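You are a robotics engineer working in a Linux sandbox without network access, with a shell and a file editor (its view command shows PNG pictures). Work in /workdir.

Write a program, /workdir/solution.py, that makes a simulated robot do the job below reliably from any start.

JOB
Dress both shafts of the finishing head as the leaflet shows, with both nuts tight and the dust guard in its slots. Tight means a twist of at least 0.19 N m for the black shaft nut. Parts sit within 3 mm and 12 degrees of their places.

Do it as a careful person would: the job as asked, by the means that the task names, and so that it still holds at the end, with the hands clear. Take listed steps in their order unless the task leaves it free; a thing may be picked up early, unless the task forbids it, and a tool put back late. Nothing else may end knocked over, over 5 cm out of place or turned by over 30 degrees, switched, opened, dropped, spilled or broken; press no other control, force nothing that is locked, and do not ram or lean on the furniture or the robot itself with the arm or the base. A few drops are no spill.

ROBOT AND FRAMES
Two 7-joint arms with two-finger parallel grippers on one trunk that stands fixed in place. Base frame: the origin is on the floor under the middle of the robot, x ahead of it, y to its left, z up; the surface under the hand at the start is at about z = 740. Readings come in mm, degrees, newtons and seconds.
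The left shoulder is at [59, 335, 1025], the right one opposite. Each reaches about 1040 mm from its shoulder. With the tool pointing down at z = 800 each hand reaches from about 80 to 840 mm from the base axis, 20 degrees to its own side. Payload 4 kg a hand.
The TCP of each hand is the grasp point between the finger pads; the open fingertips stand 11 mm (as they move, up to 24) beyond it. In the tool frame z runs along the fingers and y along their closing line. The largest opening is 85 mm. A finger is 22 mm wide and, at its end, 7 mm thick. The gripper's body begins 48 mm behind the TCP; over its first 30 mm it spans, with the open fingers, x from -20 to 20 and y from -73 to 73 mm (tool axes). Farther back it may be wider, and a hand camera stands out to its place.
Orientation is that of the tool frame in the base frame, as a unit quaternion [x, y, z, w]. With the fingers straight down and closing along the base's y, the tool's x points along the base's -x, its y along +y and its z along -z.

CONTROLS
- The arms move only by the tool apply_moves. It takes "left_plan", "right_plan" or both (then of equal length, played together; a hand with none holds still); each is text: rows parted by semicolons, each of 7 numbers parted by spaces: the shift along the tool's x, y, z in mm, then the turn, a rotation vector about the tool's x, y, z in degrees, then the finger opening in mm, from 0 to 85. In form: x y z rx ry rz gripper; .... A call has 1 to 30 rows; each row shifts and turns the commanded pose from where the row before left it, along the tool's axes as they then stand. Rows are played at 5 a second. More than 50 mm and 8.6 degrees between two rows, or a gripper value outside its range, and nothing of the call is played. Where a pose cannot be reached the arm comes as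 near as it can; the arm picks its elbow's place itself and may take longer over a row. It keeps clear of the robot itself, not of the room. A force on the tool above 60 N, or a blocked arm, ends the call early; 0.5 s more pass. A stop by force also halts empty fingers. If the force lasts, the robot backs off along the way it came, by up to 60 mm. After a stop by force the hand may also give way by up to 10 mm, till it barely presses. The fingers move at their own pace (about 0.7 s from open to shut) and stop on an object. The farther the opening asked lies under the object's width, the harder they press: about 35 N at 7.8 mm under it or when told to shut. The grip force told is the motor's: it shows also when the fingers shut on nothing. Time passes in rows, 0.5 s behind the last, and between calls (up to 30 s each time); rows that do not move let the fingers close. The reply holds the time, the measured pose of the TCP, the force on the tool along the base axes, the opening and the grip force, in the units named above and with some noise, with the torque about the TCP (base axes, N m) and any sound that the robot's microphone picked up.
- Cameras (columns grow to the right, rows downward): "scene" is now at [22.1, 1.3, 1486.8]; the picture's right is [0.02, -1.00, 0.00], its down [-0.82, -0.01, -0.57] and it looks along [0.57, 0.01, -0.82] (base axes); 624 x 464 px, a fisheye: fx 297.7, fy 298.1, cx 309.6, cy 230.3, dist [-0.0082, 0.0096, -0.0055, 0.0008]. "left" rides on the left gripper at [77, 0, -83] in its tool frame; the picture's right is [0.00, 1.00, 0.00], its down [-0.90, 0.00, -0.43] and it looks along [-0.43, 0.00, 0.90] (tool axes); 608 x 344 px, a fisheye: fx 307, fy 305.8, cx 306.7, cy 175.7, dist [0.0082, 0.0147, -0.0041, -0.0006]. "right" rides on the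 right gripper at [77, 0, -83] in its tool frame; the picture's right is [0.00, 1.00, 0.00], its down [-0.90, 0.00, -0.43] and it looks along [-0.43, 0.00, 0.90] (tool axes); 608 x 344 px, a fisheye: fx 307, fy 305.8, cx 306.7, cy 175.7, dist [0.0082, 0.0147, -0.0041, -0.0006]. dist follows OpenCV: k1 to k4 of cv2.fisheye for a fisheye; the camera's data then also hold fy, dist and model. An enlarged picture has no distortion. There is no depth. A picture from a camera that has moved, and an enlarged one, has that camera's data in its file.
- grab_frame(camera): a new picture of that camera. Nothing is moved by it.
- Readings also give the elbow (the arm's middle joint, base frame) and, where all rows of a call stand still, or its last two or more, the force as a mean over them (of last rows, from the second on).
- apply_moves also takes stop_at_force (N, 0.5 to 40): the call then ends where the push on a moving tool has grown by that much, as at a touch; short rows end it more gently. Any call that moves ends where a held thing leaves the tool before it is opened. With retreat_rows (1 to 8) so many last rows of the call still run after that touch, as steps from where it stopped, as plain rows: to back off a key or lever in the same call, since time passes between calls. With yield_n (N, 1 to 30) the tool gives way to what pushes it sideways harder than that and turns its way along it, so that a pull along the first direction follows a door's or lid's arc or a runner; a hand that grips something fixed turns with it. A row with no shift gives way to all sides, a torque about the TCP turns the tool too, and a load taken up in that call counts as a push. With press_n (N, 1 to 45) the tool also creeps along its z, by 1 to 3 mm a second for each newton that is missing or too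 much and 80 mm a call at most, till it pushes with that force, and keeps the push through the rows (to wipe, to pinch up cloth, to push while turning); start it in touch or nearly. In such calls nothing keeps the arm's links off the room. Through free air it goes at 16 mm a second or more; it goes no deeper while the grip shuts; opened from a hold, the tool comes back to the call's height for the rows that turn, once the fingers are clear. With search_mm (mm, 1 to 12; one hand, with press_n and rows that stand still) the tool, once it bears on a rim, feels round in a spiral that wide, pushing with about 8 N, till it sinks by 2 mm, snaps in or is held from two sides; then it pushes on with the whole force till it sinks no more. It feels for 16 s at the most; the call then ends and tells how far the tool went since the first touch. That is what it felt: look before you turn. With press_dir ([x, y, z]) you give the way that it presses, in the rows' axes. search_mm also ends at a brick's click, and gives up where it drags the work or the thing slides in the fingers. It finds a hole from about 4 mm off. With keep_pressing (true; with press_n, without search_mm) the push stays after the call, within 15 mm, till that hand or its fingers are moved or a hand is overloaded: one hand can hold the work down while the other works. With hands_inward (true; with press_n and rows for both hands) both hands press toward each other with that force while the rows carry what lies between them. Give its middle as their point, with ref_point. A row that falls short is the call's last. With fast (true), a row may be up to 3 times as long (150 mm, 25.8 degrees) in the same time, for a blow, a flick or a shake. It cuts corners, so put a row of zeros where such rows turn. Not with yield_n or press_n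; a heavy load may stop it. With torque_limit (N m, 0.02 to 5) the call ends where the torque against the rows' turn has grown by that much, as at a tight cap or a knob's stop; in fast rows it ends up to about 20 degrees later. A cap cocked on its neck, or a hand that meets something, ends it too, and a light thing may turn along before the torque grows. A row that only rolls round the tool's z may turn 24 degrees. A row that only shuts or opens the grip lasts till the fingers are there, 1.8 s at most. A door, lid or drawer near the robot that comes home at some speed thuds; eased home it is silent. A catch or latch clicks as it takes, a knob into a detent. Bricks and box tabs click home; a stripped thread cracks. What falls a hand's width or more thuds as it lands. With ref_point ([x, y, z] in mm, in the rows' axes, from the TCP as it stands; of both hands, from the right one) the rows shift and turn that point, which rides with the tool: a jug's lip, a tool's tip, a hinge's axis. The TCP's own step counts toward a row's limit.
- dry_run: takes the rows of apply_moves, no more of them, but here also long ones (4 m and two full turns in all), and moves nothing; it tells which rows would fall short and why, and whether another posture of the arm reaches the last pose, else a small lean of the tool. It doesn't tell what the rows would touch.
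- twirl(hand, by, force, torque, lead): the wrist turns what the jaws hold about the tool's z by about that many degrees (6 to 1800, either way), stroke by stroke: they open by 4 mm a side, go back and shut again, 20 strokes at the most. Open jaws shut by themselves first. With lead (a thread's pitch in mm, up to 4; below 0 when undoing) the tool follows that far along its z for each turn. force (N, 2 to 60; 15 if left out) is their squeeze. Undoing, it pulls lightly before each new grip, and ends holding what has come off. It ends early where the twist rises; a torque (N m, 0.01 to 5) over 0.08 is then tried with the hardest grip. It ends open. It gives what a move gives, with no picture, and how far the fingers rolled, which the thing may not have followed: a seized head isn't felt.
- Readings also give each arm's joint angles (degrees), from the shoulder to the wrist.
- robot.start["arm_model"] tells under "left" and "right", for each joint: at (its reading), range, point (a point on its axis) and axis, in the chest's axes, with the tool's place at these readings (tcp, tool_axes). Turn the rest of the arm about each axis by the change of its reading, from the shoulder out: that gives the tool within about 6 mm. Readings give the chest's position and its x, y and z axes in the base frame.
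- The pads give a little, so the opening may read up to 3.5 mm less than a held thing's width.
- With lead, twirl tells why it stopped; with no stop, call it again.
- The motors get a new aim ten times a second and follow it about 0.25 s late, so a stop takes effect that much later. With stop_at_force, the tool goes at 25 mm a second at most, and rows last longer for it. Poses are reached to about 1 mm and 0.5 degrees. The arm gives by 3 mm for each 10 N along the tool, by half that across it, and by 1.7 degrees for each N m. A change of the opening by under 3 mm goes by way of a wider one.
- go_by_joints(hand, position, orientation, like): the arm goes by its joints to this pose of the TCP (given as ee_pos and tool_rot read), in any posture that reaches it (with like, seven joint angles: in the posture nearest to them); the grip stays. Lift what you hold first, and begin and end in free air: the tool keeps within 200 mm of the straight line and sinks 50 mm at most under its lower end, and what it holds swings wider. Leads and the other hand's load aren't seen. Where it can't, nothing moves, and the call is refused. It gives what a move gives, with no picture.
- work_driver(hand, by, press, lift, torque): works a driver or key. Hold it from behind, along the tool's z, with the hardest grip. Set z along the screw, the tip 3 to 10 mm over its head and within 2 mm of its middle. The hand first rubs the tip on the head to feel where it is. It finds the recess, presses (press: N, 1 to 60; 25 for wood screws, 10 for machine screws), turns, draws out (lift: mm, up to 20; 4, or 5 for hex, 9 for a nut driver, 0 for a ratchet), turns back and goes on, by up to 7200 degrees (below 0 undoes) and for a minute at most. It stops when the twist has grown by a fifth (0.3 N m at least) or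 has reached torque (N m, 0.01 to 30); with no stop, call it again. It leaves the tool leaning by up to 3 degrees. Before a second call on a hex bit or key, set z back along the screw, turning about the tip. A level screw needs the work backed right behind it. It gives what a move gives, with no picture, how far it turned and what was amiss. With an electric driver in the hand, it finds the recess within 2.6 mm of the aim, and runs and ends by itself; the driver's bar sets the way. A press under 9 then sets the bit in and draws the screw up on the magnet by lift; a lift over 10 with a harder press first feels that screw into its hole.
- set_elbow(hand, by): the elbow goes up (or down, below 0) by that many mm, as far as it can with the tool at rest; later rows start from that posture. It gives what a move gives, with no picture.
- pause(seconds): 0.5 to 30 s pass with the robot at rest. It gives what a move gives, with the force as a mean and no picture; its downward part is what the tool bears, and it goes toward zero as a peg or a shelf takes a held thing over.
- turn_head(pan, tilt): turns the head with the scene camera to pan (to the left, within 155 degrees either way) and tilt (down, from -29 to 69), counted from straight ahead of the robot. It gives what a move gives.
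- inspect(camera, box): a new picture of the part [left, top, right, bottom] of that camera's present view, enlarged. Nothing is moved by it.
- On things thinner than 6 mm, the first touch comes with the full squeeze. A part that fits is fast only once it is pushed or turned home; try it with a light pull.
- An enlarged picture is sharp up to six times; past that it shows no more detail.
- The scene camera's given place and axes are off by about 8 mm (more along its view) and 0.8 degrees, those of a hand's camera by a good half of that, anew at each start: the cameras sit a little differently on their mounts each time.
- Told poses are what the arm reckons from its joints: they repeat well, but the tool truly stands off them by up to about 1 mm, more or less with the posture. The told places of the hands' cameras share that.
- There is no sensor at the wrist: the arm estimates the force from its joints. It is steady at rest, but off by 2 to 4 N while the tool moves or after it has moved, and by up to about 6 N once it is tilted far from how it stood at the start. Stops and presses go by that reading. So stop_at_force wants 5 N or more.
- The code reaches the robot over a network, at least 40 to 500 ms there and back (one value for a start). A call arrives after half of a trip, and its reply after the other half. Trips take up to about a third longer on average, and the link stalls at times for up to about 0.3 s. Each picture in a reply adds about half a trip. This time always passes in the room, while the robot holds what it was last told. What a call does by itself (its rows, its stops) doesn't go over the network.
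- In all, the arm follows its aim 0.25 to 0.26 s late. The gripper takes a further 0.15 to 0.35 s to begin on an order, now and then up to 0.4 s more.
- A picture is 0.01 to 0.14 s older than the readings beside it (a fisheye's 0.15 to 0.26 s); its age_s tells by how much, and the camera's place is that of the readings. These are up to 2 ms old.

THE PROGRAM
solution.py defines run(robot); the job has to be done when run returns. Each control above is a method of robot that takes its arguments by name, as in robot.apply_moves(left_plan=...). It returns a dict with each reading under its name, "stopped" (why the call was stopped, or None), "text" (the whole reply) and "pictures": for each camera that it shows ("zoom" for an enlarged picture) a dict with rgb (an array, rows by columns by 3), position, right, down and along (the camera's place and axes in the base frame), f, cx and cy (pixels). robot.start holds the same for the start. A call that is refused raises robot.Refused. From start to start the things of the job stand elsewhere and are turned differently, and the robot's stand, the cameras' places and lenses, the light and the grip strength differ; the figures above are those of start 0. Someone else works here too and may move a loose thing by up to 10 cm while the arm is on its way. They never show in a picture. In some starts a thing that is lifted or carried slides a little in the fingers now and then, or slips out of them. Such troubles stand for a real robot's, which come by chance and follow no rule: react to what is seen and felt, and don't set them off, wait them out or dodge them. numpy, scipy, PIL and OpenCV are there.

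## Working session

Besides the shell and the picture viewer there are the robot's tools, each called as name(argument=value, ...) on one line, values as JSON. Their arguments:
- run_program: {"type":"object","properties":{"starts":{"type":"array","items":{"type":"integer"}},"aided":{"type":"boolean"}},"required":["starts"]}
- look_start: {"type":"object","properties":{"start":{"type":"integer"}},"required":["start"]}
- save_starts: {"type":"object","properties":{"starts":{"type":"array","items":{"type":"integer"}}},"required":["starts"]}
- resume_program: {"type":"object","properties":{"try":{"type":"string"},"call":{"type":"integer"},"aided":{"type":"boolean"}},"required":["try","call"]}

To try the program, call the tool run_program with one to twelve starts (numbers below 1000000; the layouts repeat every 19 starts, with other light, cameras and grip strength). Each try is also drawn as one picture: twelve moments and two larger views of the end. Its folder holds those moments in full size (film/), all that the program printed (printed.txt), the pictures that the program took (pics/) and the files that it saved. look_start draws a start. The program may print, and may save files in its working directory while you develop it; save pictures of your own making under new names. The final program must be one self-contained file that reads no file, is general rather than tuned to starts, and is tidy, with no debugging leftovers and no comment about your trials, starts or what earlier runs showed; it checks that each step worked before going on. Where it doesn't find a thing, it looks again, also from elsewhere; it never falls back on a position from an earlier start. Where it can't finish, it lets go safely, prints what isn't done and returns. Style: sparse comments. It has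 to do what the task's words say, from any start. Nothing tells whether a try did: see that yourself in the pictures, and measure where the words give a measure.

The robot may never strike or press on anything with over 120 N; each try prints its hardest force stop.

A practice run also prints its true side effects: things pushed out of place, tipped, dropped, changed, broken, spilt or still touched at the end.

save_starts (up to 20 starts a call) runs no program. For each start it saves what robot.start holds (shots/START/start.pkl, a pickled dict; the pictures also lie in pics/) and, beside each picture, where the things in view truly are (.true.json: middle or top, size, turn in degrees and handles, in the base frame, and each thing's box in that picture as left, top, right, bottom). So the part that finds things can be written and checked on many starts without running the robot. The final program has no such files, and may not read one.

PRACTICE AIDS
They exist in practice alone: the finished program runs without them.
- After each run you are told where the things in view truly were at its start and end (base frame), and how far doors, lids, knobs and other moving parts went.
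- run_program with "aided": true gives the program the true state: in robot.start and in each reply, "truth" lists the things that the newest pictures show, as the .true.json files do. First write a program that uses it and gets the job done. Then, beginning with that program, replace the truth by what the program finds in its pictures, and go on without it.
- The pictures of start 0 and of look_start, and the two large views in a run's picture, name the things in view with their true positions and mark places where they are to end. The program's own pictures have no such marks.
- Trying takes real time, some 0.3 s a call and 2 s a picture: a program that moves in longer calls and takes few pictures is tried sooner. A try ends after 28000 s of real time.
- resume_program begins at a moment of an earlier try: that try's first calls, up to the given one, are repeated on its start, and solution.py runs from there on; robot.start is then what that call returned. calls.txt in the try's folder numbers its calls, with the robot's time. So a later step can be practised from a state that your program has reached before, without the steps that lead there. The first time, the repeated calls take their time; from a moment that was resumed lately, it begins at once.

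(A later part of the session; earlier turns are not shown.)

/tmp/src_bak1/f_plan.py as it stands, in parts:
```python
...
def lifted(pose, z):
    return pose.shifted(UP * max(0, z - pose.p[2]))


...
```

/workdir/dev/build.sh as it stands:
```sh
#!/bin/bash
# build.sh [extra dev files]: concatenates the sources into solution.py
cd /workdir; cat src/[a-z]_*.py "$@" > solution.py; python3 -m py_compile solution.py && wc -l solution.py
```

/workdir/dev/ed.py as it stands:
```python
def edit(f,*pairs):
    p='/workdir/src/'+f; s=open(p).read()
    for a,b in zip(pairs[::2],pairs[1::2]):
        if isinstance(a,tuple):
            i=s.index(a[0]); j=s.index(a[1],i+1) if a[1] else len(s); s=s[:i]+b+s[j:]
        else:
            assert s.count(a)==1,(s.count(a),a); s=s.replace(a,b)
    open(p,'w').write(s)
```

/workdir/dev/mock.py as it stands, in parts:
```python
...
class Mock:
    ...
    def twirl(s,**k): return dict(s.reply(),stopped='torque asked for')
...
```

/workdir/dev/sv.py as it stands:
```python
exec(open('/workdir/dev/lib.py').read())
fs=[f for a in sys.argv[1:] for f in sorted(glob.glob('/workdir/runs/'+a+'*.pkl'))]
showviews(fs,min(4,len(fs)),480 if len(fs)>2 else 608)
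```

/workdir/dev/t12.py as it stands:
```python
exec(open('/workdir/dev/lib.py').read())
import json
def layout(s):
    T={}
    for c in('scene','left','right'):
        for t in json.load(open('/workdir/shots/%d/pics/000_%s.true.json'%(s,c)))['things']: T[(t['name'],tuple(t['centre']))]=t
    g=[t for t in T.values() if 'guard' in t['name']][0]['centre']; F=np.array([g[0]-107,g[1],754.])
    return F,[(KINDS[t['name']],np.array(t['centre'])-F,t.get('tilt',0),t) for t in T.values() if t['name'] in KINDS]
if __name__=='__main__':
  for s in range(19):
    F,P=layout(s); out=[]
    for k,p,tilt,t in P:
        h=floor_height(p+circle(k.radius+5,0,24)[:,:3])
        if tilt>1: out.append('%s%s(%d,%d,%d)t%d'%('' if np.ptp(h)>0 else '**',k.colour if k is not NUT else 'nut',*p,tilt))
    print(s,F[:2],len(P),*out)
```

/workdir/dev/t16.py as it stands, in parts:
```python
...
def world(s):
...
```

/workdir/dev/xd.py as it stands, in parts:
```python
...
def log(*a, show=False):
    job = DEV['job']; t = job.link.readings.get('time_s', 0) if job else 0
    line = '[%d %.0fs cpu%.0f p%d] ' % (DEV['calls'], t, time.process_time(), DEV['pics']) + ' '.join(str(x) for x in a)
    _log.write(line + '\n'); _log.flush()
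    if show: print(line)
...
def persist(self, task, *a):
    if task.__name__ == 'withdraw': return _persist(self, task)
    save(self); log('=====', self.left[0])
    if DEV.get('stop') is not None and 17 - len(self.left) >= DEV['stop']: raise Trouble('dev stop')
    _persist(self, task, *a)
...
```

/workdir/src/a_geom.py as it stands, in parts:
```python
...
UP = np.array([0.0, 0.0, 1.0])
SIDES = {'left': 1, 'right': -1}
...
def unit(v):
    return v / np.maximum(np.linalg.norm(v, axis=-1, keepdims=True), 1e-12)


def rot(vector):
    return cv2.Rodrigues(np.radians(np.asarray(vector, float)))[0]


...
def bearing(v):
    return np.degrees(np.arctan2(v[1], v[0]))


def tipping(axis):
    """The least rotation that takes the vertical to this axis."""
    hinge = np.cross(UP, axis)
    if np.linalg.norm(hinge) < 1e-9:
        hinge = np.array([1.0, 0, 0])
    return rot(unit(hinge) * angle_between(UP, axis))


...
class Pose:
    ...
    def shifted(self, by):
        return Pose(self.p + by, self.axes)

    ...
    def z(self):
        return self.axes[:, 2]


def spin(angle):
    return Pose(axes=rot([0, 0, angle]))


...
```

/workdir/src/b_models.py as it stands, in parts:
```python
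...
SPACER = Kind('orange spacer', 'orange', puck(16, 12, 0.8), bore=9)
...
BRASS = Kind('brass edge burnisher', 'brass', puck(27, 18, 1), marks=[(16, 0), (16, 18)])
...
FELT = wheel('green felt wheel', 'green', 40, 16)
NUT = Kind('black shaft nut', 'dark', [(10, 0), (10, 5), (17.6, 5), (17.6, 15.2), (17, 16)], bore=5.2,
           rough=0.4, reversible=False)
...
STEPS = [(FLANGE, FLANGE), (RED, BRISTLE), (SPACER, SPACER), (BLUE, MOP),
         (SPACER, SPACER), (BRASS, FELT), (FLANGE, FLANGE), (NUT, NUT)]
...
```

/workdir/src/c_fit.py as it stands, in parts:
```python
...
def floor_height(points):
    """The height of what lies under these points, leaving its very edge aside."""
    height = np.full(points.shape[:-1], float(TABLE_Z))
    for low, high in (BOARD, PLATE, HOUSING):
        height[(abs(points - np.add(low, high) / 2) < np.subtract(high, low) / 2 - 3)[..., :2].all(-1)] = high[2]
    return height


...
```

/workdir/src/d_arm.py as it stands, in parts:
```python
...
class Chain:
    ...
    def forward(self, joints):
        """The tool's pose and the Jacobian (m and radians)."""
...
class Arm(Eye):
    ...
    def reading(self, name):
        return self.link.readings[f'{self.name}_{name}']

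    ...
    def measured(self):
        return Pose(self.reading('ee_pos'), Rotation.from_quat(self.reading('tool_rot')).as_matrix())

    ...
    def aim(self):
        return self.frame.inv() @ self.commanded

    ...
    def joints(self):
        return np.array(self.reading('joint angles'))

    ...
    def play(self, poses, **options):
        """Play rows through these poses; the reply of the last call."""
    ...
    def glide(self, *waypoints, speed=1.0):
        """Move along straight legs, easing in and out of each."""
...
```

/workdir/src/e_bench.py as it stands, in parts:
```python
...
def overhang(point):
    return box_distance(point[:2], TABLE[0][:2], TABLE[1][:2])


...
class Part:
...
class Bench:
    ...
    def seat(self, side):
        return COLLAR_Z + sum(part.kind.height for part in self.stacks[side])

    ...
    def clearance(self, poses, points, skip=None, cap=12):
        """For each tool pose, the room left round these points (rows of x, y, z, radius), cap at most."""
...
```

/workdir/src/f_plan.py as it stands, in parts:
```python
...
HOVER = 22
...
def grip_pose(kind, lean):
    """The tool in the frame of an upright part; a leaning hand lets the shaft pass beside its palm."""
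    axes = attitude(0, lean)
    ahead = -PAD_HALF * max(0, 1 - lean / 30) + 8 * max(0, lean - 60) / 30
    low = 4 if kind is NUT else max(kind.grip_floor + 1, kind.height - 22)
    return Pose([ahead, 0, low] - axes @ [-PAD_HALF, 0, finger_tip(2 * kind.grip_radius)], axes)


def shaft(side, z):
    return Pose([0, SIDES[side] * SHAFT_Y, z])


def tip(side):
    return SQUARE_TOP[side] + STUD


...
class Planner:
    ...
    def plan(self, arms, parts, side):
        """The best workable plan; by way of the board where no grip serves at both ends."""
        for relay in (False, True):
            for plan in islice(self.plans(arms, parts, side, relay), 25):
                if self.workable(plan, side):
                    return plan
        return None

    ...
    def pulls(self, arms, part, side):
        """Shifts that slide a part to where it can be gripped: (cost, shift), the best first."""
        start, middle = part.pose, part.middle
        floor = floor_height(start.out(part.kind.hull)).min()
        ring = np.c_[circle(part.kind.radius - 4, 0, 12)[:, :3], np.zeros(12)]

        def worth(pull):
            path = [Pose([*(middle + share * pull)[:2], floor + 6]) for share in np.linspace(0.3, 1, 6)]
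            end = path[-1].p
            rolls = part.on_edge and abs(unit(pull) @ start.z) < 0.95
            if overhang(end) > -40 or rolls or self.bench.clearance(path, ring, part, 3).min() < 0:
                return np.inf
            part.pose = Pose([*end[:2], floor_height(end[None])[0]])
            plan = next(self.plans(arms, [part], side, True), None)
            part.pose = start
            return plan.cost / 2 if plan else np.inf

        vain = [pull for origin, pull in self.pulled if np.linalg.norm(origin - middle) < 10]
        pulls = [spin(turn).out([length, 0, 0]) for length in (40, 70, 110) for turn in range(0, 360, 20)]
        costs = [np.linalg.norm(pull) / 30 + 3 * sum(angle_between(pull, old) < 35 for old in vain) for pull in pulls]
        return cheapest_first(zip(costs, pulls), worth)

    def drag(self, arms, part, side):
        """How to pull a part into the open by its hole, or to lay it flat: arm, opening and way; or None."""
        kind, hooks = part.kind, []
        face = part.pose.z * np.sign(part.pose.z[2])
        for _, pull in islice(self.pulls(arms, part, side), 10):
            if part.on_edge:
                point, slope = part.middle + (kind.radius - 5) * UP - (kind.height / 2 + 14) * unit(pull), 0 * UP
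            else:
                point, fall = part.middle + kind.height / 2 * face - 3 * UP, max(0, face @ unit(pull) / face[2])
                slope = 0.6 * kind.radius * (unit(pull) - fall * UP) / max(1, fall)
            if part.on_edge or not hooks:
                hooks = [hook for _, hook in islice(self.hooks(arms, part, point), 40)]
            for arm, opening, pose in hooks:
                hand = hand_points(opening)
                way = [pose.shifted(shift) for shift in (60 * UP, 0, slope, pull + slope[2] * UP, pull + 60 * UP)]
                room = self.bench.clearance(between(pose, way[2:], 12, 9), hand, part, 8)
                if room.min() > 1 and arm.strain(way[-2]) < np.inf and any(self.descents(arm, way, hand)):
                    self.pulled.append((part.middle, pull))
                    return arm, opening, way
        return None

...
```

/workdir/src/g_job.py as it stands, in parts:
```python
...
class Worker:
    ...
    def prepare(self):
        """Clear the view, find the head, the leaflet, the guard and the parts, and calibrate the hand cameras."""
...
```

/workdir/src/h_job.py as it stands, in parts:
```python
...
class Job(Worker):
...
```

```bash
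cd /workdir && for s in 20 24 31; do grep -h "twirl\|seat black" runs/037_start$s/log.txt | cut -c1-460; echo; done
```

```text
[193 344s cpu28 p37] seat black bristle wheel 0.83 [ 0.5 -0.4 -0.5] 0.2
[518 853s cpu65 p81] seat black shaft nut 0.83 [ 0.4 -0.  10.6] 1.2
[524 912s cpu65 p81]     twirl l {'by': 720, 'torque': 0.32, 'lead': np.float64(1.5)} [  0.1  68.2 199.6] F [ 1.3  0.6 -1.4] w 54.0 0.0 j [ 11  48 -30  55  22  82  90]  fingers rolled: 720.0 strokes: 5
[526 913s cpu65 p82] seat black shaft nut 0.83 [-0.1 -0.2  7.4] 0.2
[529 972s cpu65 p82]     twirl l {'by': 720, 'torque': 0.32, 'lead': np.float64(1.5)} [  0.8  68.3 196. ] F [ 0.2 -0.3 -0.6] w 54.0 0.0 j [ 13  48 -26  55  19  81  92]  fingers rolled: 720.0 strokes: 5
[531 973s cpu66 p83] seat black shaft nut 0.83 [-0.  -0.1  4.5] 0.9
[534 1040s cpu66 p83]     twirl l {'by': 720, 'torque': 0.32, 'lead': np.float64(1.5)} [  0.2  68.5 192.2] F [ 0.7 -0.6 -0.4] w 54.0 0.0 j [ 18  46 -12  56   8  79  37] the twist at the wrist rose to the torque asked for fingers rolled: 682.0 strokes: 6
[536 1041s cpu66 p84] seat black shaft nut 0.82 [ 0.1 -0.4  1.4] 0.3
[570 1093s cpu69 p88] seat black shaft nut 0.83 [-0.3 -0.3 10.7] 0.4
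[576 1153s cpu69 p88]     twirl r {'by': 720, 'torque': 0.32, 'lead': np.float64(1.5)} [ -0.1 -67.8 207. ] F [ 3.2 -2.5 -1.4] w 53.6 0.0 j [ 35  49  22  49 -16  85 -92]  fingers rolled: 720.0 strokes: 5
[578 1154s cpu69 p89] seat black shaft nut 0.86 [-0.1 -0.4  7.5] 0.8
[581 1213s cpu69 p89]     twirl r {'by': 720, 'torque': 0.32, 'lead': np.float64(1.5)} [  0.1 -67.8 204.9] F [ 3.4 -0.2 -0.8] w 53.6 0.0 j [ 33  49  17  49 -12  85 -92]  fingers rolled: 720.0 strokes: 5
[583 1214s cpu70 p90] seat black shaft nut 0.85 [-0.1 -0.2  4.3] 0.9
[586 1273s cpu70 p90]     twirl r {'by': 720, 'torque': 0.32, 'lead': np.float64(1.5)} [ -0.2 -68.1 200.9] F [ 2.5 -2.1 -1. ] w 53.2 0.1 j [ 33  48  15  50 -11  83 -91]  fingers rolled: 720.0 strokes: 5
[588 1274s cpu70 p91] seat black shaft nut 0.84 [ 0.1 -0.3  1.8] 1.0
[591 1294s cpu70 p91]     twirl r {'by': 720, 'torque': 0.32, 'lead': np.float64(1.5)} [ -0.1 -67.8 201.6] F [ 2.8 -1.4 -0.4] w 51.9 0.0 j [ 19  50 -20  49  15  84  67] the twist at the wrist rose to the torque asked for fingers rolled: 2.0 strokes: 2
[593 1295s cpu70 p92] seat black shaft nut 0.80 [-0.2  0.2  1.7] 0.2

[189 357s cpu34 p37] seat black bristle wheel 0.79 [ 0.1 -0.5  0.4] 0.2
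[534 1016s cpu84 p81] seat black shaft nut 0.79 [ 0.5 -0.1 11.1] 1.0
[540 1077s cpu84 p81]     twirl r {'by': 720, 'torque': 0.32, 'lead': np.float64(1.5)} [  0.1  67.9 199.7] F [ 0.9  0.5 -1.8] w 54.4 0.0 j [ 42  32   8  80  -4  68 -62]  fingers rolled: 720.0 strokes: 5
[542 1078s cpu85 p82] seat black shaft nut 0.82 [-0.  -0.5  7.6] 0.9
[545 1137s cpu85 p82]     twirl r {'by': 720, 'torque': 0.32, 'lead': np.float64(1.5)} [ -0.3  67.7 195.7] F [ 2.  -0.1 -0.5] w 54.4 0.1 j [ 51  33  23  82 -14  68 -83]  fingers rolled: 720.0 strokes: 5
[547 1139s cpu85 p83] seat black shaft nut 0.84 [-0.5 -0.5  4.5] 1.0
[550 1198s cpu85 p83]     twirl r {'by': 720, 'torque': 0.32, 'lead': np.float64(1.5)} [  0.1  68.2 193.1] F [ 1.   0.9 -1.2] w 53.1 0.0 j [ 50  33  20  81 -12  68 -91]  fingers rolled: 720.0 strokes: 5
[552 1200s cpu86 p84] seat black shaft nut 0.83 [-0.4 -0.3  1.4] 0.4
[555 1220s cpu86 p84]     twirl r {'by': 720, 'torque': 0.32, 'lead': np.float64(1.5)} [ -0.1  67.7 192.7] F [ 0.   0.1 -0.6] w 52.5 0.1 j [ 24  35 -24  80  14  68  62] the twist at the wrist rose to the torque asked for fingers rolled: 2.0 strokes: 2
[557 1221s cpu86 p85] seat black shaft nut 0.77 [0.1 0.3 1.5] 0.4
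[609 1301s cpu91 p91] seat black shaft nut 0.84 [ 0.2 -0.4 10.9] 0.5
[615 1364s cpu92 p91]     twirl r {'by': 720, 'torque': 0.32, 'lead': np.float64(1.5)} [ -0.4 -68.1 206.8] F [ 0.8  0.4 -0.6] w 54.0 0.0 j [ 51  26  39  95 -17  65 -71]  fingers rolled: 720.0 strokes: 5
[617 1365s cpu92 p92] seat black shaft nut 0.82 [-0.6 -0.4  7.6] 1.2
[620 1425s cpu92 p92]     twirl r {'by': 720, 'torque': 0.32, 'lead': np.float64(1.5)} [ -0.7 -67.7 204.1] F [-1.  -0.2 -1.3] w 54.4 0.1 j [ 51  26  40  95 -18  65 -90]  fingers rolled: 720.0 strokes: 5
[622 1427s cpu92 p93] seat black shaft nut 0.83 [-0.9 -0.1  4.5] 1.0
[625 1488s cpu93 p93]     twirl r {'by': 720, 'torque': 0.32, 'lead': np.float64(1.5)} [ -0.6 -68.2 201.2] F [ 2.5  1.5 -0.5] w 54.0 0.1 j [ 52  26  41  96 -19  64 -89]  fingers rolled: 720.0 strokes: 5
[627 1489s cpu93 p94] seat black shaft nut 0.80 [-0.7 -0.2  1.5] 0.8
[630 1510s cpu93 p94]     twirl r {'by': 720, 'torque': 0.32, 'lead': np.float64(1.5)} [ -0.2 -67.7 200.9] F [ 1.2 -0.4 -1.3] w 53.1 0.0 j [25 24  1 94  0 62 56] the twist at the wrist rose to the torque asked for fingers rolled: 11.0 strokes: 2
[632 1511s cpu93 p95] seat black shaft nut 0.78 [0.4 0.  1.6] 0.5

[191 300s cpu28 p37] seat black bristle wheel 0.81 [ 0.2 -0.5 -1.4] 0.2
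[519 774s cpu90 p83] seat black shaft nut 0.81 [-0.5 -0.2 10.7] 0.4
[525 836s cpu90 p83]     twirl r {'by': 720, 'torque': 0.32, 'lead': np.float64(1.5)} [ -0.7  68.3 199.3] F [-0.3 -0.9 -0.4] w 54.2 0.2 j [ 20  52   1  42  -1  87 -74]  fingers rolled: 720.0 strokes: 5
[527 837s cpu90 p84] seat black shaft nut 0.84 [-0.1 -0.3  6.8] 1.1
[530 895s cpu90 p84]     twirl r {'by': 720, 'torque': 0.32, 'lead': np.float64(1.5)} [ -0.6  68.8 195.2] F [-0.5  0.7 -1.4] w 53.3 0.0 j [ 23  52  11  43  -9  86 -87]  fingers rolled: 720.0 strokes: 5
[532 896s cpu91 p85] seat black shaft nut 0.84 [-0.1 -0.3  3.9] 0.9
[535 962s cpu91 p85]     twirl r {'by': 720, 'torque': 0.32, 'lead': np.float64(1.5)} [  0.1  68.1 193.6] F [ 0.1  0.9 -1.8] w 53.3 0.0 j [ 20  52   1  42  -1  86 -27] the twist at the wrist rose to the torque asked for fingers rolled: 685.0 strokes: 6
[537 963s cpu91 p86] seat black shaft nut 0.81 [0.2 0.2 0.9] 0.6
[566 998s cpu93 p90] seat black shaft nut 0.84 [-0.3  0.2 10.7] 0.2
[572 1058s cpu94 p90]     twirl r {'by': 720, 'torque': 0.32, 'lead': np.float64(1.5)} [ -0.5 -67.8 208. ] F [ 0.5 -0.5 -0.6] w 52.4 0.0 j [ 14  46  16  53 -11  83 -82]  fingers rolled: 720.0 strokes: 5
[574 1059s cpu94 p91] seat black shaft nut 0.85 [-0.5 -0.4  6.9] 0.4
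[577 1117s cpu94 p91]     twirl r {'by': 720, 'torque': 0.32, 'lead': np.float64(1.5)} [ -0.6 -67.5 203.7] F [-0.2 -0.4 -1.3] w 53.9 0.0 j [ 15  47  18  53 -13  83 -90]  fingers rolled: 720.0 strokes: 5
[579 1118s cpu94 p92] seat black shaft nut 0.81 [-0.5 -0.   3.4] 1.3
[582 1184s cpu95 p92]     twirl r {'by': 720, 'torque': 0.32, 'lead': np.float64(1.5)} [ -0.1 -68.1 199.6] F [-0.1 -0.5 -0.7] w 53.9 0.1 j [ 10  45   5  55  -4  79 -33] the twist at the wrist rose to the torque asked for fingers rolled: 682.0 strokes: 6
[584 1185s cpu95 p93] seat black shaft nut 0.79 [ 0.1 -0.1  0.9] 0.4
```

```bash
cd /workdir && python3 dev/sv.py 037_start27/v061_ex 037_start27/v063_ex; for s in 20 24 31; do for f in runs/037_start$s/ck*.pkl; do stat -c '%y' $f | cut -c12-16; done | tr '\n' ' '; echo; done; nproc; uptime
```

```text
10:43 10:44 10:46 10:47 10:49 10:50 10:51 10:53 10:54 10:55 10:56 10:57 10:58 10:59 11:00 11:14 11:27 
10:44 10:45 10:46 10:47 10:49 10:50 10:51 10:53 10:55 10:56 10:57 10:58 10:59 11:00 11:02 11:18 11:32 
10:43 10:44 10:45 10:47 10:48 10:49 10:50 10:52 10:53 10:54 10:56 10:57 10:58 10:59 11:00 11:16 11:28 
2
 11:54:55 up 16:00,  0 users,  load average: 0.66, 0.20, 0.07
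```

View /tmp/a.png

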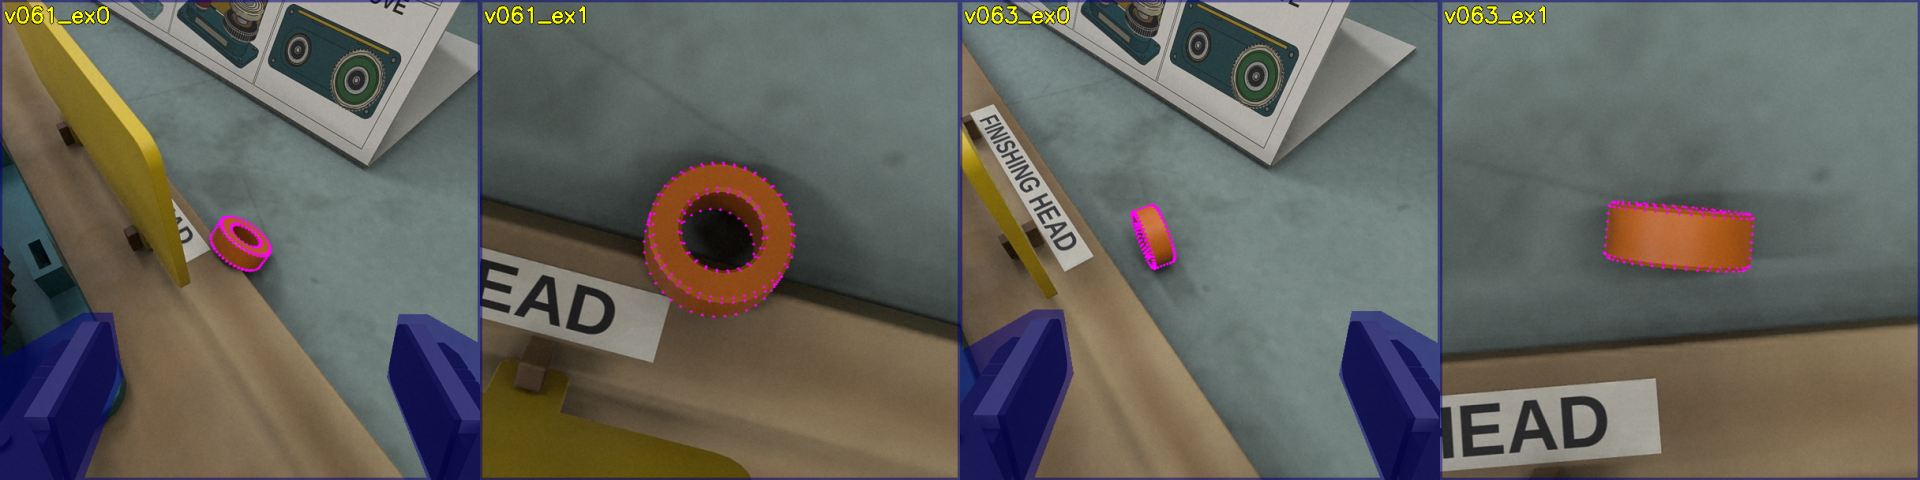

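```bash
cd /workdir && cat dev/t16.py | head -40; echo ------; cat dev/t37.py | head -40; grep -h dragplan runs/0[23]*/log.txt | cut -c1-170 | tail -22
```

```text
__name__='x'; exec(open('/workdir/dev/t12.py').read())
class R: pass
def world(s):
    r=R(); r.start=pickle.load(open('/workdir/shots/%d/start.pkl'%s,'rb')); link=Link(r); F,P=layout(s)
    arms=[Arm(link,x) for x in SIDES]; b=Bench(); b.guard=Part(GUARD,Pose([107,0,0])); b.leaflet=Pose(*pickle.load(open('/workdir/dev/leaf.pkl','rb')).get(s,([230,150,-14],rot([0,30.5,0]))))
    for a in arms:
        a.frame=Pose(F); park=Pose([430,a.sign*720,1000],attitude(a.sign*45,30))
        for hd in(90,-90):
            j=a.chain.follow(a.joints,between(a.measured,[Pose([430,a.sign*450,1060],attitude(hd,0)),park],60,12))
            if j is not None and abs(j[6])<100: break
        else: print('no park')
        link.readings[a.name+'_joint angles']=j; a.commanded=park
    for k,p,tilt,t in P:
        n=np.array([np.sign(p[0])*(abs(p[0]+10)>145),np.sign(p[1])*(abs(p[1])>355),0.]); 
        ax=np.cos(np.radians(tilt))*UP+np.sin(np.radians(tilt))*unit(n) if tilt>1 and n.any() else UP
        pose=Pose(p,tipping(unit(ax))@rot([0,0,t['yaw']]))@Pose(-k.middle)
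        pts=pose.out(k.hull); pose=pose.shifted(UP*max(0,-(pts[:,2]-floor_height(pts)).min()))
        b.parts.append(Part(k,pose,1))
    return arms,b
if __name__=='x' and len(sys.argv)>1:
  for s in map(int,sys.argv[1:]):
    arms,b=world(s); pl=Planner(b); out=[]; t0=time.time()
    for step in STEPS:
        for side,k in zip(SIDES,step):
            if not b.loose(k): continue
            p=pl.plan(arms,b.loose(k),side)
            if p is None: out.append('NONE %s %s'%(k.colour,[q.middle.round() for q in b.loose(k)])); q=b.loose(k)[0]
            else:
                q=p.part; lean=angle_between(p.load.held.z,-np.eye(3)[2])
                out.append('%s%s%s:%d/%.1f/%d'%('RELAY ' if p.relay else '',k.colour[:2],p.arm.name[0].upper(),round(lean),p.cost,p.goal.p[2]-b.seat(side)))
            b.parts.remove(q); q.pose=shaft(side,b.seat(side)); b.stacks[side].append(q)
    print(s,'%.0fs'%(time.time()-t0),*out)
------
exec(open('/workdir/dev/lib.py').read())
# regression of identify / find_on_shaft on the saved views
n=0
for d in sys.argv[1:]:
  for f in sorted(glob.glob('/workdir/runs/%s*/v*_ex1.pkl'%d)):
    (v0,m0),(v1,m1)=getview(f.replace('ex1','ex0')),getview(f); kind,old,mid=m1[0],m1[1],m1[2].p
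    c,p=identify([v0,v1],colour_mask(v1,kind),kind,mid,22,0.7); n+=1
    if p is None or old is None or np.linalg.norm(p.p-old.p)>1 or angle_between(p.z,old.z)>3 or c<0.5: print(f[14:],kind.colour,'%.2f'%c,p and (p.p,p.z),'old',old and (old.p,old.z),flush=True)
  for f in sorted(glob.glob('/workdir/runs/%s*/v*_seat.pkl'%d)):
    v,m=getview(f); kind,old,seat=m; side='left' if seat.p[1]>0 else 'right'
    c,p=find_on_shaft(v,kind,seat,tip(side)); n+=1
    if (p is None)!=(old is None) or p and np.linalg.norm(p.p-old.p)>1: print(f[14:],kind.colour,'%.2f'%c,p and p.p,'old',old and old.p,flush=True)
print(n)
[558 1048s cpu263 p87] dragplan [148.6 -78.2   0.3] ('right', np.float64(0.0), array([ 0.1,  0.8, -0.6]), array([ 0.4, -0.6, -0.7]), array([ 37.6, -13.7,   0. ]))
[575 1087s cpu279 p89] dragplan [148.4 -78.    0.3] ('right', np.float64(0.0), array([ 0.1,  0.8, -0.6]), array([ 0.4, -0.6, -0.7]), array([ 37.6, -13.7,   0. ]))
[592 1126s cpu296 p91] dragplan [148.8 -77.7   0.3] ('right', np.float64(0.0), array([ 0.1,  0.8, -0.6]), array([ 0.4, -0.6, -0.7]), array([ 37.6, -13.7,   0. ]))
[609 1166s cpu315 p93] dragplan [149.  -77.7   0.2] ('right', np.float64(0.0), array([ 0.1,  0.8, -0.6]), array([ 0.4, -0.6, -0.7]), array([ 37.6, -13.7,   0. ]))
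[626 1207s cpu331 p95] dragplan [149.  -77.3   0.1] ('right', np.float64(0.0), array([ 0.1,  0.8, -0.6]), array([ 0.4, -0.6, -0.7]), array([ 37.6, -13.7,   0. ]))
[217 431s cpu64 p46] dragplan [-194.2  -43.5    2.7] None
[227 452s cpu67 p48] dragplan [-194.1  -43.5    2.7] None
[235 463s cpu70 p50] dragplan [-193.9  -43.4    2.7] None
[243 475s cpu73 p52] dragplan [-193.7  -43.6    2.9] None
[251 486s cpu76 p54] dragplan [-193.9  -43.5    2.8] None
[392 630s cpu92 p65] dragplan [163.9 -93.2  -6.5] ('right', 0.0, array([ 0.3,  0.8, -0.6]), array([ 0.3, -0.6, -0.7]), array([ 30.6, -25.7,   0. ]))
[409 683s cpu113 p67] dragplan [168.  -95.3  -8. ] ('right', 0.0, array([ 0.2,  0.6, -0.7]), array([ 0.2, -0.8, -0.6]), array([  6.9, -39.4,  -0. ]))
[395 648s cpu82 p64] dragplan [148.9 -81.6   0.3] ('right', 0.0, array([ 0.1,  0.8, -0.6]), array([ 0.4, -0.6, -0.7]), array([ 37.6, -13.7,  -7.5]))
[355 707s cpu87 p61] dragplan [164.5 -93.2  -8. ] ('right', 0.0, array([ 0.3,  0.8, -0.6]), array([ 0.3, -0.6, -0.7]), array([ 30.6, -25.7,  -0. ]))
[356 625s cpu78 p59] dragplan [167.3 -81.4  -8. ] ('right', 0.0, array([ 0.3,  0.8, -0.6]), array([ 0.3, -0.6, -0.7]), array([ 30.6, -25.7,  -0. ]))
[365 658s cpu77 p61] dragplan [149.8 -80.    0.2] ('right', 0.0, array([ 0.1,  0.8, -0.6]), array([ 0.4, -0.6, -0.7]), array([ 37.6, -13.7,  -7.3]))
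[382 706s cpu99 p63] dragplan [164.8 -80.7   2. ] None
[390 741s cpu120 p65] dragplan [164.8 -80.6   2. ] None
[398 777s cpu140 p67] dragplan [164.7 -81.2   2. ] None
[406 808s cpu158 p69] dragplan [164.9 -80.8   2. ] None
[414 839s cpu175 p71] dragplan [164.6 -81.4   2. ] None
[341 513s cpu70 p59] dragplan [193.4 -81.3  -8. ] ('right', 0.0, array([ 0.5,  0.6, -0.6]), array([ 0.1, -0.7, -0.7]), array([ 30.6, -25.7,   0. ]))
```

```bash
cd /workdir && cat > /tmp/e6.py <<'EOF'
exec(open('/workdir/dev/ed.py').read())
edit('f_plan.py', '''        """Shifts that slide a part to where it can be gripped: (cost, shift), the best first."""
''', '''        """Shifts that slide a part to where it can be gripped, or else lay it flat: (cost, shift), the best first."""
''', '''            rolls = part.on_edge and abs(unit(pull) @ start.z) < 0.95
            if overhang(end) > -40 or rolls or self.bench.clearance(path, ring, part, 3).min() < 0:
                return np.inf
''', '''            rolls = part.on_edge and abs(unit(pull) @ start.z) < 0.95
            if overhang(end) > -40 - 100 * rolls or self.bench.clearance(path, ring, part, 3).min() < 0:
                return np.inf
''', '''            return plan.cost / 2 if plan else np.inf

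        vain''', '''            return 8 * rolls + (plan.cost / 2 if plan else 6 if abs(start.z[2]) < 0.95 else np.inf)

        vain''', '''                point, slope = part.middle + (kind.radius - 5) * UP - (kind.height / 2 + 14) * unit(pull), 0 * UP
''', '''                behind = ((part.middle - part.pose.out(kind.hull)) @ unit(pull)).max() + 12
                point, slope = part.middle + (kind.radius - 5) * UP - behind * unit(pull), 0 * UP
''')
EOF
python3 /tmp/e6.py && cat > dev/t42.py <<'EOF'
import sys; argv=sys.argv; sys.argv=argv[:1]
exec(open('/workdir/dev/t16.py').read())
def case(s,x,y,axis):
    arms,b=world(s); pl=Planner(b)
    b.parts=[q for q in b.parts if q.kind in (BRASS,FELT,NUT) ]
    for step in STEPS[:4]:
        for side,k in zip(SIDES,step): b.stacks[side].append(Part(k,shaft(side,b.seat(side))))
    pose=Pose([x,y,0],tipping(unit(np.array(axis,float))))@Pose(-SPACER.middle); pts=pose.out(SPACER.hull)
    q=Part(SPACER,pose.shifted(-UP*(pts[:,2]-floor_height(pts)).min()),1); b.parts.append(q); t=time.time()
    p=pl.plan(arms,[q],'right')
    if p: r='grip relay' if p.relay else 'grip'
    else:
        d=pl.drag(arms,q,'right'); r=d and 'drag %s %s z%s'%(d[0].name,(d[2][3].p-d[2][1].p).round(),d[2][1].z.round(1))
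    print(s,x,y,np.round(axis,1),r,'%.0fs'%(time.time()-t),flush=True)
if argv[1]=='a': case(8,164.8,-80.7,rot([0,0,169])@[1,0,0])
else:
    for s in map(int,argv[1].split(',')):
        for x,y in ((162,-80),(185,-90),(165,-110),(165,-50)):
            for a in (0,45,90,135): case(s,x,y,rot([0,0,a])@[1,0,0])
            case(s,x,y,UP)
EOF
python3 dev/t42.py a
cat > dev/x12.py <<'EOF'

def measure(self, arm, tag):
    def twist(n):
        out = []
        for _ in range(n):
            self.link('pause', seconds=0.5); out.append(-arm.reading('ft_torque')[2])
        return np.mean(out), np.std(out)
    arm.glide(*[arm.aim @ spin(-s * (arm.joints[6] * np.sign(arm.chain.forward(arm.joints)[1][3:, 6] @ arm.measured.z) - 60)) for s in (0.5, 1)])
    zero = twist(5); arm.grip(0); held = twist(3); out = []
    for step in (2, 2, 2, 20):
        arm.play([arm.aim @ spin(-step * k / 3) for k in (1, 2, 3)]); out.append(twist(4)[0] - zero[0])
    arm.play([arm.aim @ spin(-8 * k) for k in range(1, 9)]); out.append(twist(3)[0] - zero[0])
    arm.grip(2 * NUT.radius + 18); after = twist(4)
    log('UNDO', tag, 'zero %.2f sd %.2f held %.2f after %.2f |' % (*zero, held[0] - zero[0], after[0] - zero[0]), ' '.join('%.2f' % t for t in out), show=True)
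def work(self):
    self.prepare()
    side = 'left'
    for step in STEPS[:-1]: self.bench.stacks[side].append(Part(step[0], shaft(side, self.bench.seat(side))))
    self.left = self.left[-3:-2]
    self.persist(self.fit, NUT, side); self.left.pop(0)
    level = self.bench.seat(side) - NUT.height + 1
    grip = grip_pose(NUT, 0)
    arm = [a for a in self.arms if not a.parked][0]
    arm.glide(shaft(side, level) @ spin(bearing(arm.aim.axes[:, 0])) @ grip, speed=0.4)
    measure(self, arm, 'first')
    for T in (0.32, 0.5, 0.5, 0.8, 1.2):
        arm.glide(shaft(side, level) @ spin(bearing(arm.aim.axes[:, 0])) @ grip, speed=0.4)
        why = arm.twirl(300, T); text = self.link.readings['text']
        log('TW', T, why, *[l for l in text.split('\n') if 'rolled' in l or 'sound' in l.lower() or 'crack' in l], show=True)
        arm.grip(2 * NUT.radius + 18)
        measure(self, arm, T)
    arm.glide(lifted(arm.aim, tip(side) + HOVER + grip.p[2]))
Job.work = work
EOF
bash dev/build.sh dev/xd.py dev/x12.py; (nohup python3 dev/t42.py 8,12 > /tmp/t42a 2>&1 &)
```

```text
8 164.8 -80.7 [-1.   0.2  0. ] grip 1s
2176 solution.py
```

run_program(starts=[24,20,31], aided=true)

```text
start 24: the program ran to its end; ended at 890 s after 381 calls; force stops 0; side effects: none; picture: runs/038_start24/film.png
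truly, at the start (base frame, mm): steel flange middle [355.0, 40.0, 758.0], turned -90.0 degrees; red scouring drum middle [554.0, 256.0, 770.0], turned -97.0 degrees; orange spacer middle [471.0, -349.0, 760.0], turned 156.0 degrees; blue scouring drum middle [329.0, 232.0, 770.0], turned -41.0 degrees; orange spacer middle [382.0, -133.0, 760.0], turned -165.0 degrees; brass edge burnisher middle [457.0, 286.0, 761.0], turned 79.0 degrees; steel flange middle [295.0, 128.0, 754.0], turned -106.0 degrees; steel flange middle [350.0, -33.0, 758.0], turned 115.0 degrees; black bristle wheel middle [594.0, -354.0, 770.0], turned 175.0 degrees; orange spacer middle [291.0, -127.0, 753.0], turned -151.0 degrees; white cloth mop middle [339.0, -436.0, 769.0], turned 162.0 degrees; orange spacer middle [454.0, -470.0, 746.0], turned -75.0 degrees; green felt wheel middle [312.0, -295.0, 768.0], turned -87.0 degrees; steel flange middle [528.0, 144.0, 758.0], turned 77.0 degrees; yellow dust guard middle [572.0, -80.0, 806.0], turned -90.0 degrees; black shaft nut middle [277.0, -18.0, 748.0], turned 155.0 degrees
truly, at the end (base frame, mm): steel flange middle [355.0, 40.0, 758.0], turned -90.0 degrees; red scouring drum middle [554.0, 256.0, 770.0], turned -97.0 degrees; orange spacer middle [471.0, -349.0, 760.0], turned 156.0 degrees; blue scouring drum middle [329.0, 232.0, 770.0], turned -41.0 degrees; orange spacer middle [382.0, -133.0, 760.0], turned -165.0 degrees; brass edge burnisher middle [457.0, 288.0, 760.0], turned 79.0 degrees; steel flange middle [295.0, 128.0, 754.0], turned -105.0 degrees; steel flange middle [350.0, -33.0, 758.0], turned 115.0 degrees; black bristle wheel middle [594.0, -354.0, 770.0], turned 175.0 degrees; orange spacer middle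 [290.0, -127.0, 753.0], turned -152.0 degrees; white cloth mop middle [339.0, -436.0, 769.0], turned 162.0 degrees; orange spacer middle [454.0, -470.0, 746.0], turned -75.0 degrees; green felt wheel middle [312.0, -295.0, 768.0], turned -87.0 degrees; steel flange middle [528.0, 144.0, 758.0], turned 77.0 degrees; yellow dust guard middle [572.0, -80.0, 806.0], turned -90.0 degrees; black shaft nut middle [465.0, -12.0, 927.0], turned -101.0 degrees
[58 102s cpu3 p16] TROUBLE the right arm finds no clear way
[162 438s cpu15 p29] UNDO first zero 0.03 sd 0.02 held 0.04 after -0.02 | 0.24 0.20 0.27 -0.07 0.01
[165 457s cpu15 p29] TW 0.32 the twist at the wrist rose to the torque asked for fingers rolled: 71.0
[205 512s cpu15 p29] UNDO 0.32 zero -0.07 sd 0.04 held 0.05 after 0.07 | 0.05 0.28 0.42 0.17 0.08
[208 551s cpu15 p29] TW 0.5  fingers rolled: 300.0
[248 604s cpu15 p29] UNDO 0.5 zero 0.11 sd 0.02 held 0.00 after -0.08 | 0.10 -0.09 0.04 0.06 -0.07
[251 634s cpu15 p29] TW 0.5  fingers rolled: 300.0
[291 689s cpu15 p29] UNDO 0.5 zero -0.09 sd 0.02 held 0.02 after -0.00 | 0.11 0.29 0.23 0.41 0.04
[294 735s cpu15 p29] TW 0.8  fingers rolled: 300.0
[334 789s cpu16 p29] UNDO 0.8 zero 0.04 sd 0.01 held -0.05 after 0.05 | 0.21 0.10 0.05 0.16 -0.02
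[337 827s cpu16 p29] TW 1.2  fingers rolled: 300.0
[377 882s cpu16 p29] UNDO 1.2 zero 0.00 sd 0.02 held -0.05 after -0.01 | 0.13 0.09 0.10 0.13 -0.03
The finishing head is dressed.
[381 889s cpu16 p29] end

start 20: the program ran to its end; ended at 794 s after 374 calls; force stops 0; side effects: none; picture: runs/038_start20/film.png
truly, at the start (base frame, mm): steel flange middle [485.0, 118.0, 758.0], turned 169.0 degrees; red scouring drum middle [717.0, 295.0, 770.0], turned 11.0 degrees; orange spacer middle [634.0, -360.0, 746.0], turned 2.0 degrees; blue scouring drum middle [439.0, 362.0, 765.0], turned 41.0 degrees; orange spacer middle [639.0, -146.0, 760.0], turned -52.0 degrees; brass edge burnisher middle [606.0, 301.0, 763.0], turned -106.0 degrees; steel flange middle [482.0, 217.0, 758.0], turned -107.0 degrees; steel flange middle [605.0, 204.0, 758.0], turned 136.0 degrees; black bristle wheel middle [767.0, -271.0, 768.0], turned -126.0 degrees; orange spacer middle [518.0, 48.0, 760.0], turned 163.0 degrees; white cloth mop middle [500.0, -367.0, 764.0], turned -24.0 degrees; orange spacer middle [807.0, -91.0, 746.0], turned 167.0 degrees; green felt wheel middle [506.0, -185.0, 768.0], turned 37.0 degrees; steel flange middle [706.0, 189.0, 758.0], turned 81.0 degrees; yellow dust guard middle [722.0, 20.0, 806.0], turned -90.0 degrees; black shaft nut middle [415.0, 47.0, 748.0], turned -76.0 degrees
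truly, at the end (base frame, mm): steel flange middle [485.0, 118.0, 758.0], turned 170.0 degrees; red scouring drum middle [717.0, 295.0, 770.0], turned 11.0 degrees; orange spacer middle [634.0, -360.0, 746.0], turned 2.0 degrees; blue scouring drum middle [438.0, 362.0, 765.0], turned 42.0 degrees; orange spacer middle [639.0, -146.0, 760.0], turned -52.0 degrees; brass edge burnisher middle [606.0, 301.0, 763.0], turned -106.0 degrees; steel flange middle [482.0, 217.0, 758.0], turned -107.0 degrees; steel flange middle [605.0, 204.0, 758.0], turned 136.0 degrees; black bristle wheel middle [768.0, -271.0, 767.0], turned -126.0 degrees; orange spacer middle [518.0, 48.0, 760.0], turned 163.0 degrees; white cloth mop middle [500.0, -367.0, 764.0], turned -23.0 degrees; orange spacer middle [807.0, -91.0, 746.0], turned 167.0 degrees; green felt wheel middle [506.0, -185.0, 768.0], turned 37.0 degrees; steel flange middle [706.0, 189.0, 758.0], turned 81.0 degrees; yellow dust guard middle [722.0, 20.0, 806.0], turned -90.0 degrees; black shaft nut middle [415.0, 47.0, 748.0], turned -76.0 degrees
[155 384s cpu16 p28] UNDO first zero -0.02 sd 0.03 held -0.02 after -0.09 | 0.02 0.02 0.10 -0.05 -0.03
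[158 403s cpu16 p28] TW 0.32 the twist at the wrist rose to the torque asked for fingers rolled: 71.0
[198 454s cpu16 p28] UNDO 0.32 zero -0.15 sd 0.02 held -0.10 after 0.06 | 0.32 0.26 0.50 0.07 0.19
[201 473s cpu16 p28] TW 0.5 the twist at the wrist rose to the torque asked for fingers rolled: 70.0
[241 524s cpu16 p28] UNDO 0.5 zero -0.03 sd 0.07 held 0.04 after 0.15 | 0.22 0.27 0.29 0.13 -0.12
[244 543s cpu16 p28] TW 0.5 the twist at the wrist rose to the torque asked for fingers rolled: 70.0
[284 595s cpu16 p28] UNDO 0.5 zero -0.13 sd 0.05 held -0.00 after 0.17 | 0.28 0.28 0.34 0.10 0.01
[287 637s cpu16 p28] TW 0.8 the twist at the wrist rose to the torque asked for fingers rolled: 124.0
[327 688s cpu16 p28] UNDO 0.8 zero -0.16 sd 0.03 held -0.06 after 0.20 | 0.37 0.50 0.35 0.01 0.03
[330 738s cpu17 p28] TW 1.2  fingers rolled: 300.0
[370 787s cpu17 p28] UNDO 1.2 zero -0.03 sd 0.02 held -0.06 after -0.03 | -0.03 0.14 0.25 0.19 -0.05
The finishing head is dressed.
[374 794s cpu17 p28] end

start 31: the program ran to its end; ended at 737 s after 377 calls; force stops 0; side effects: none; picture: runs/038_start31/film.png
truly, at the start (base frame, mm): steel flange middle [471.0, -129.0, 744.0], turned -42.0 degrees; red scouring drum middle [699.0, 125.0, 770.0], turned -47.0 degrees; orange spacer middle [660.0, -359.0, 760.0], turned -116.0 degrees; blue scouring drum middle [483.0, 167.0, 764.0], turned -80.0 degrees; orange spacer middle [751.0, -378.0, 760.0], turned -174.0 degrees; brass edge burnisher middle [489.0, 91.0, 758.0], turned -175.0 degrees; steel flange middle [594.0, 8.0, 758.0], turned -146.0 degrees; steel flange middle [680.0, 8.0, 758.0], turned 104.0 degrees; black bristle wheel middle [736.0, -498.0, 770.0], turned 76.0 degrees;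 white cloth mop middle [501.0, -496.0, 768.0], turned 76.0 degrees; orange spacer middle [845.0, -362.0, 746.0], turned -5.0 degrees; green felt wheel middle [560.0, -360.0, 768.0], turned -55.0 degrees; steel flange middle [745.0, 30.0, 758.0], turned -90.0 degrees; yellow dust guard middle [772.0, -180.0, 806.0], turned -90.0 degrees; black shaft nut middle [473.0, -33.0, 748.0], turned 124.0 degrees; black shaft nut middle [560.0, -176.0, 762.0], turned 77.0 degrees
truly, at the end (base frame, mm): steel flange middle [471.0, -129.0, 744.0], turned -42.0 degrees; red scouring drum middle [699.0, 125.0, 770.0], turned -47.0 degrees; orange spacer middle [660.0, -359.0, 760.0], turned -116.0 degrees; blue scouring drum middle [482.0, 167.0, 764.0], turned -80.0 degrees; orange spacer middle [751.0, -378.0, 760.0], turned -174.0 degrees; brass edge burnisher middle [488.0, 91.0, 758.0], turned -174.0 degrees; steel flange middle [594.0, 8.0, 758.0], turned -146.0 degrees; steel flange middle [680.0, 8.0, 758.0], turned 104.0 degrees; black bristle wheel middle [736.0, -498.0, 770.0], turned 76.0 degrees; orange spacer middle [858.0, -261.0, 746.0], turned 26.0 degrees; white cloth mop middle [500.0, -496.0, 768.0], turned 76.0 degrees; orange spacer middle [845.0, -362.0, 746.0], turned -5.0 degrees; green felt wheel middle [560.0, -360.0, 768.0], turned -55.0 degrees; steel flange middle [745.0, 30.0, 758.0], turned -90.0 degrees; yellow dust guard middle [772.0, -180.0, 806.0], turned -90.0 degrees; black shaft nut middle [473.0, -33.0, 748.0], turned 124.0 degrees
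[27 40s cpu2 p10] TROUBLE the left arm finds no clear way
[31 43s cpu2 p11] TROUBLE the left arm finds no clear way
[35 46s cpu6 p12] TROUBLE the left arm finds no clear way
[158 379s cpu22 p29] UNDO first zero -0.03 sd 0.04 held -0.02 after 0.05 | 0.31 0.48 0.45 0.10 0.25
[161 398s cpu22 p29] TW 0.32 the twist at the wrist rose to the torque asked for fingers rolled: 72.0
[201 445s cpu22 p29] UNDO 0.32 zero 0.10 sd 0.02 held 0.02 after -0.06 | 0.18 0.25 0.20 -0.07 -0.05
[204 475s cpu22 p29] TW 0.5 the twist at the wrist rose to the torque asked for fingers rolled: 96.0
[244 522s cpu23 p29] UNDO 0.5 zero 0.08 sd 0.01 held 0.02 after 0.05 | 0.49 0.26 0.14 -0.04 0.02
[247 545s cpu23 p29] TW 0.5 the twist at the wrist rose to the torque asked for fingers rolled: 90.0
[287 590s cpu23 p29] UNDO 0.5 zero 0.12 sd 0.04 held 0.06 after -0.03 | 0.04 0.24 0.34 0.06 0.08
[290 613s cpu23 p29] TW 0.8 it turns too hard, or the strokes slip, at about 0.53 N m fingers rolled: 90.0
[330 659s cpu23 p29] UNDO 0.8 zero 0.17 sd 0.02 held -0.10 after -0.00 | -0.05 0.16 0.24 -0.03 0.03
[333 685s cpu23 p29] TW 1.2  fingers rolled: 300.0
[373 730s cpu23 p29] UNDO 1.2 zero 0.11 sd 0.03 held -0.14 after -0.07 | 0.05 0.17 0.33 0.08 -0.22
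The finishing head is dressed.
[377 737s cpu23 p29] end
```

```bash
cat /tmp/t42a
```

```text
8 162 -80 [1. 0. 0.] drag right [38. 14.  0.] z[ 0.1  0.8 -0.6] 52s
8 162 -80 [0.7 0.7 0. ] drag right [54. 45.  0.] z[ 0.1  0.8 -0.6] 29s
8 162 -80 [0. 1. 0.] drag right [ 12. -69.   0.] z[ 0.1  0.7 -0.7] 28s
8 162 -80 [-0.7  0.7  0. ] drag right [ 20. -35.   0.] z[ 0.   0.8 -0.6] 22s
8 162 -80 [0. 0. 1.] drag right [ 31. -26.   0.] z[ 0.1  0.8 -0.6] 19s
8 185 -90 [1. 0. 0.] drag right [40.  0.  0.] z[ 0.2  0.6 -0.7] 22s
8 185 -90 [0.7 0.7 0. ] drag right [31. 26.  0.] z[ 0.3  0.6 -0.7] 19s
8 185 -90 [0. 1. 0.] grip 0s
8 185 -90 [-0.7  0.7  0. ] grip 0s
8 185 -90 [0. 0. 1.] grip 1s
8 165 -110 [1. 0. 0.] drag right [40.  0.  0.] z[ 0.1  0.7 -0.7] 19s
8 165 -110 [0.7 0.7 0. ] drag right [31. 26.  0.] z[ 0.3  0.6 -0.7] 20s
8 165 -110 [0. 1. 0.] drag right [  7. -39.   0.] z[ 0.2  0.6 -0.7] 14s
8 165 -110 [-0.7  0.7  0. ] drag right [ 31. -26.   0.] z[ 0.3  0.8 -0.6] 18s
8 165 -110 [0. 0. 1.] drag right [ 31. -26.   0.] z[ 0.3  0.6 -0.7] 15s
8 165 -50 [1. 0. 0.] None 44s
8 165 -50 [0.7 0.7 0. ] drag right [20. 35.  0.] z[ 0.1  0.8 -0.6] 30s
8 165 -50 [0. 1. 0.] drag right [ 12. -69.   0.] z[ 0.   0.7 -0.7] 27s
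8 165 -50 [-0.7  0.7  0. ] None 45s
8 165 -50 [0. 0. 1.] drag right [ 20. -35.   0.] z[ 0.1  0.8 -0.6] 28s
no park
12 162 -80 [1. 0. 0.] None 28s
no park
Traceback (most recent call last):
  File "/workdir/dev/t42.py", line 19, in <module>
    for a in (0,45,90,135): case(s,x,y,rot([0,0,a])@[1,0,0])
                            ~~~~^^^^^^^^^^^^^^^^^^^^^^^^^^^^
  File "/workdir/dev/t42.py", line 13, in case
    d=pl.drag(arms,q,'right'); r=d and 'drag %s %s z%s'%(d[0].name,(d[2][3].p-d[2][1].p).round(),d[2][1].z.round(1))
  File "/workdir/src/f_plan.py", line 311, in drag
    if room.min() > 1 and arm.strain(way[-2]) < np.inf and any(self.descents(arm, way, hand)):
                                                           ~~~^^^^^^^^^^^^^^^^^^^^^^^^^^^^^^^
  File "/workdir/src/f_plan.py", line 105, in descents
    for posture in arm.chain.postures(arm.frame @ way[-1], arm.joints):
                   ~~~~~~~~~~~~~~~~~~^^^^^^^^^^^^^^^^^^^^^^^^^^^^^^^^^
  File "/workdir/src/d_arm.py", line 98, in postures
    return sorted(found, key=lambda joints: np.linalg.norm(joints[2::2]) + np.linalg.norm(joints - like) / 3)
  File "/workdir/src/d_arm.py", line 98, in <lambda>
    return sorted(found, key=lambda joints: np.linalg.norm(joints[2::2]) + np.linalg.norm(joints - like) / 3)
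                                                                                          ~~~~~~~^~~~~~
TypeError: unsupported operand type(s) for -: 'float' and 'NoneType'
```

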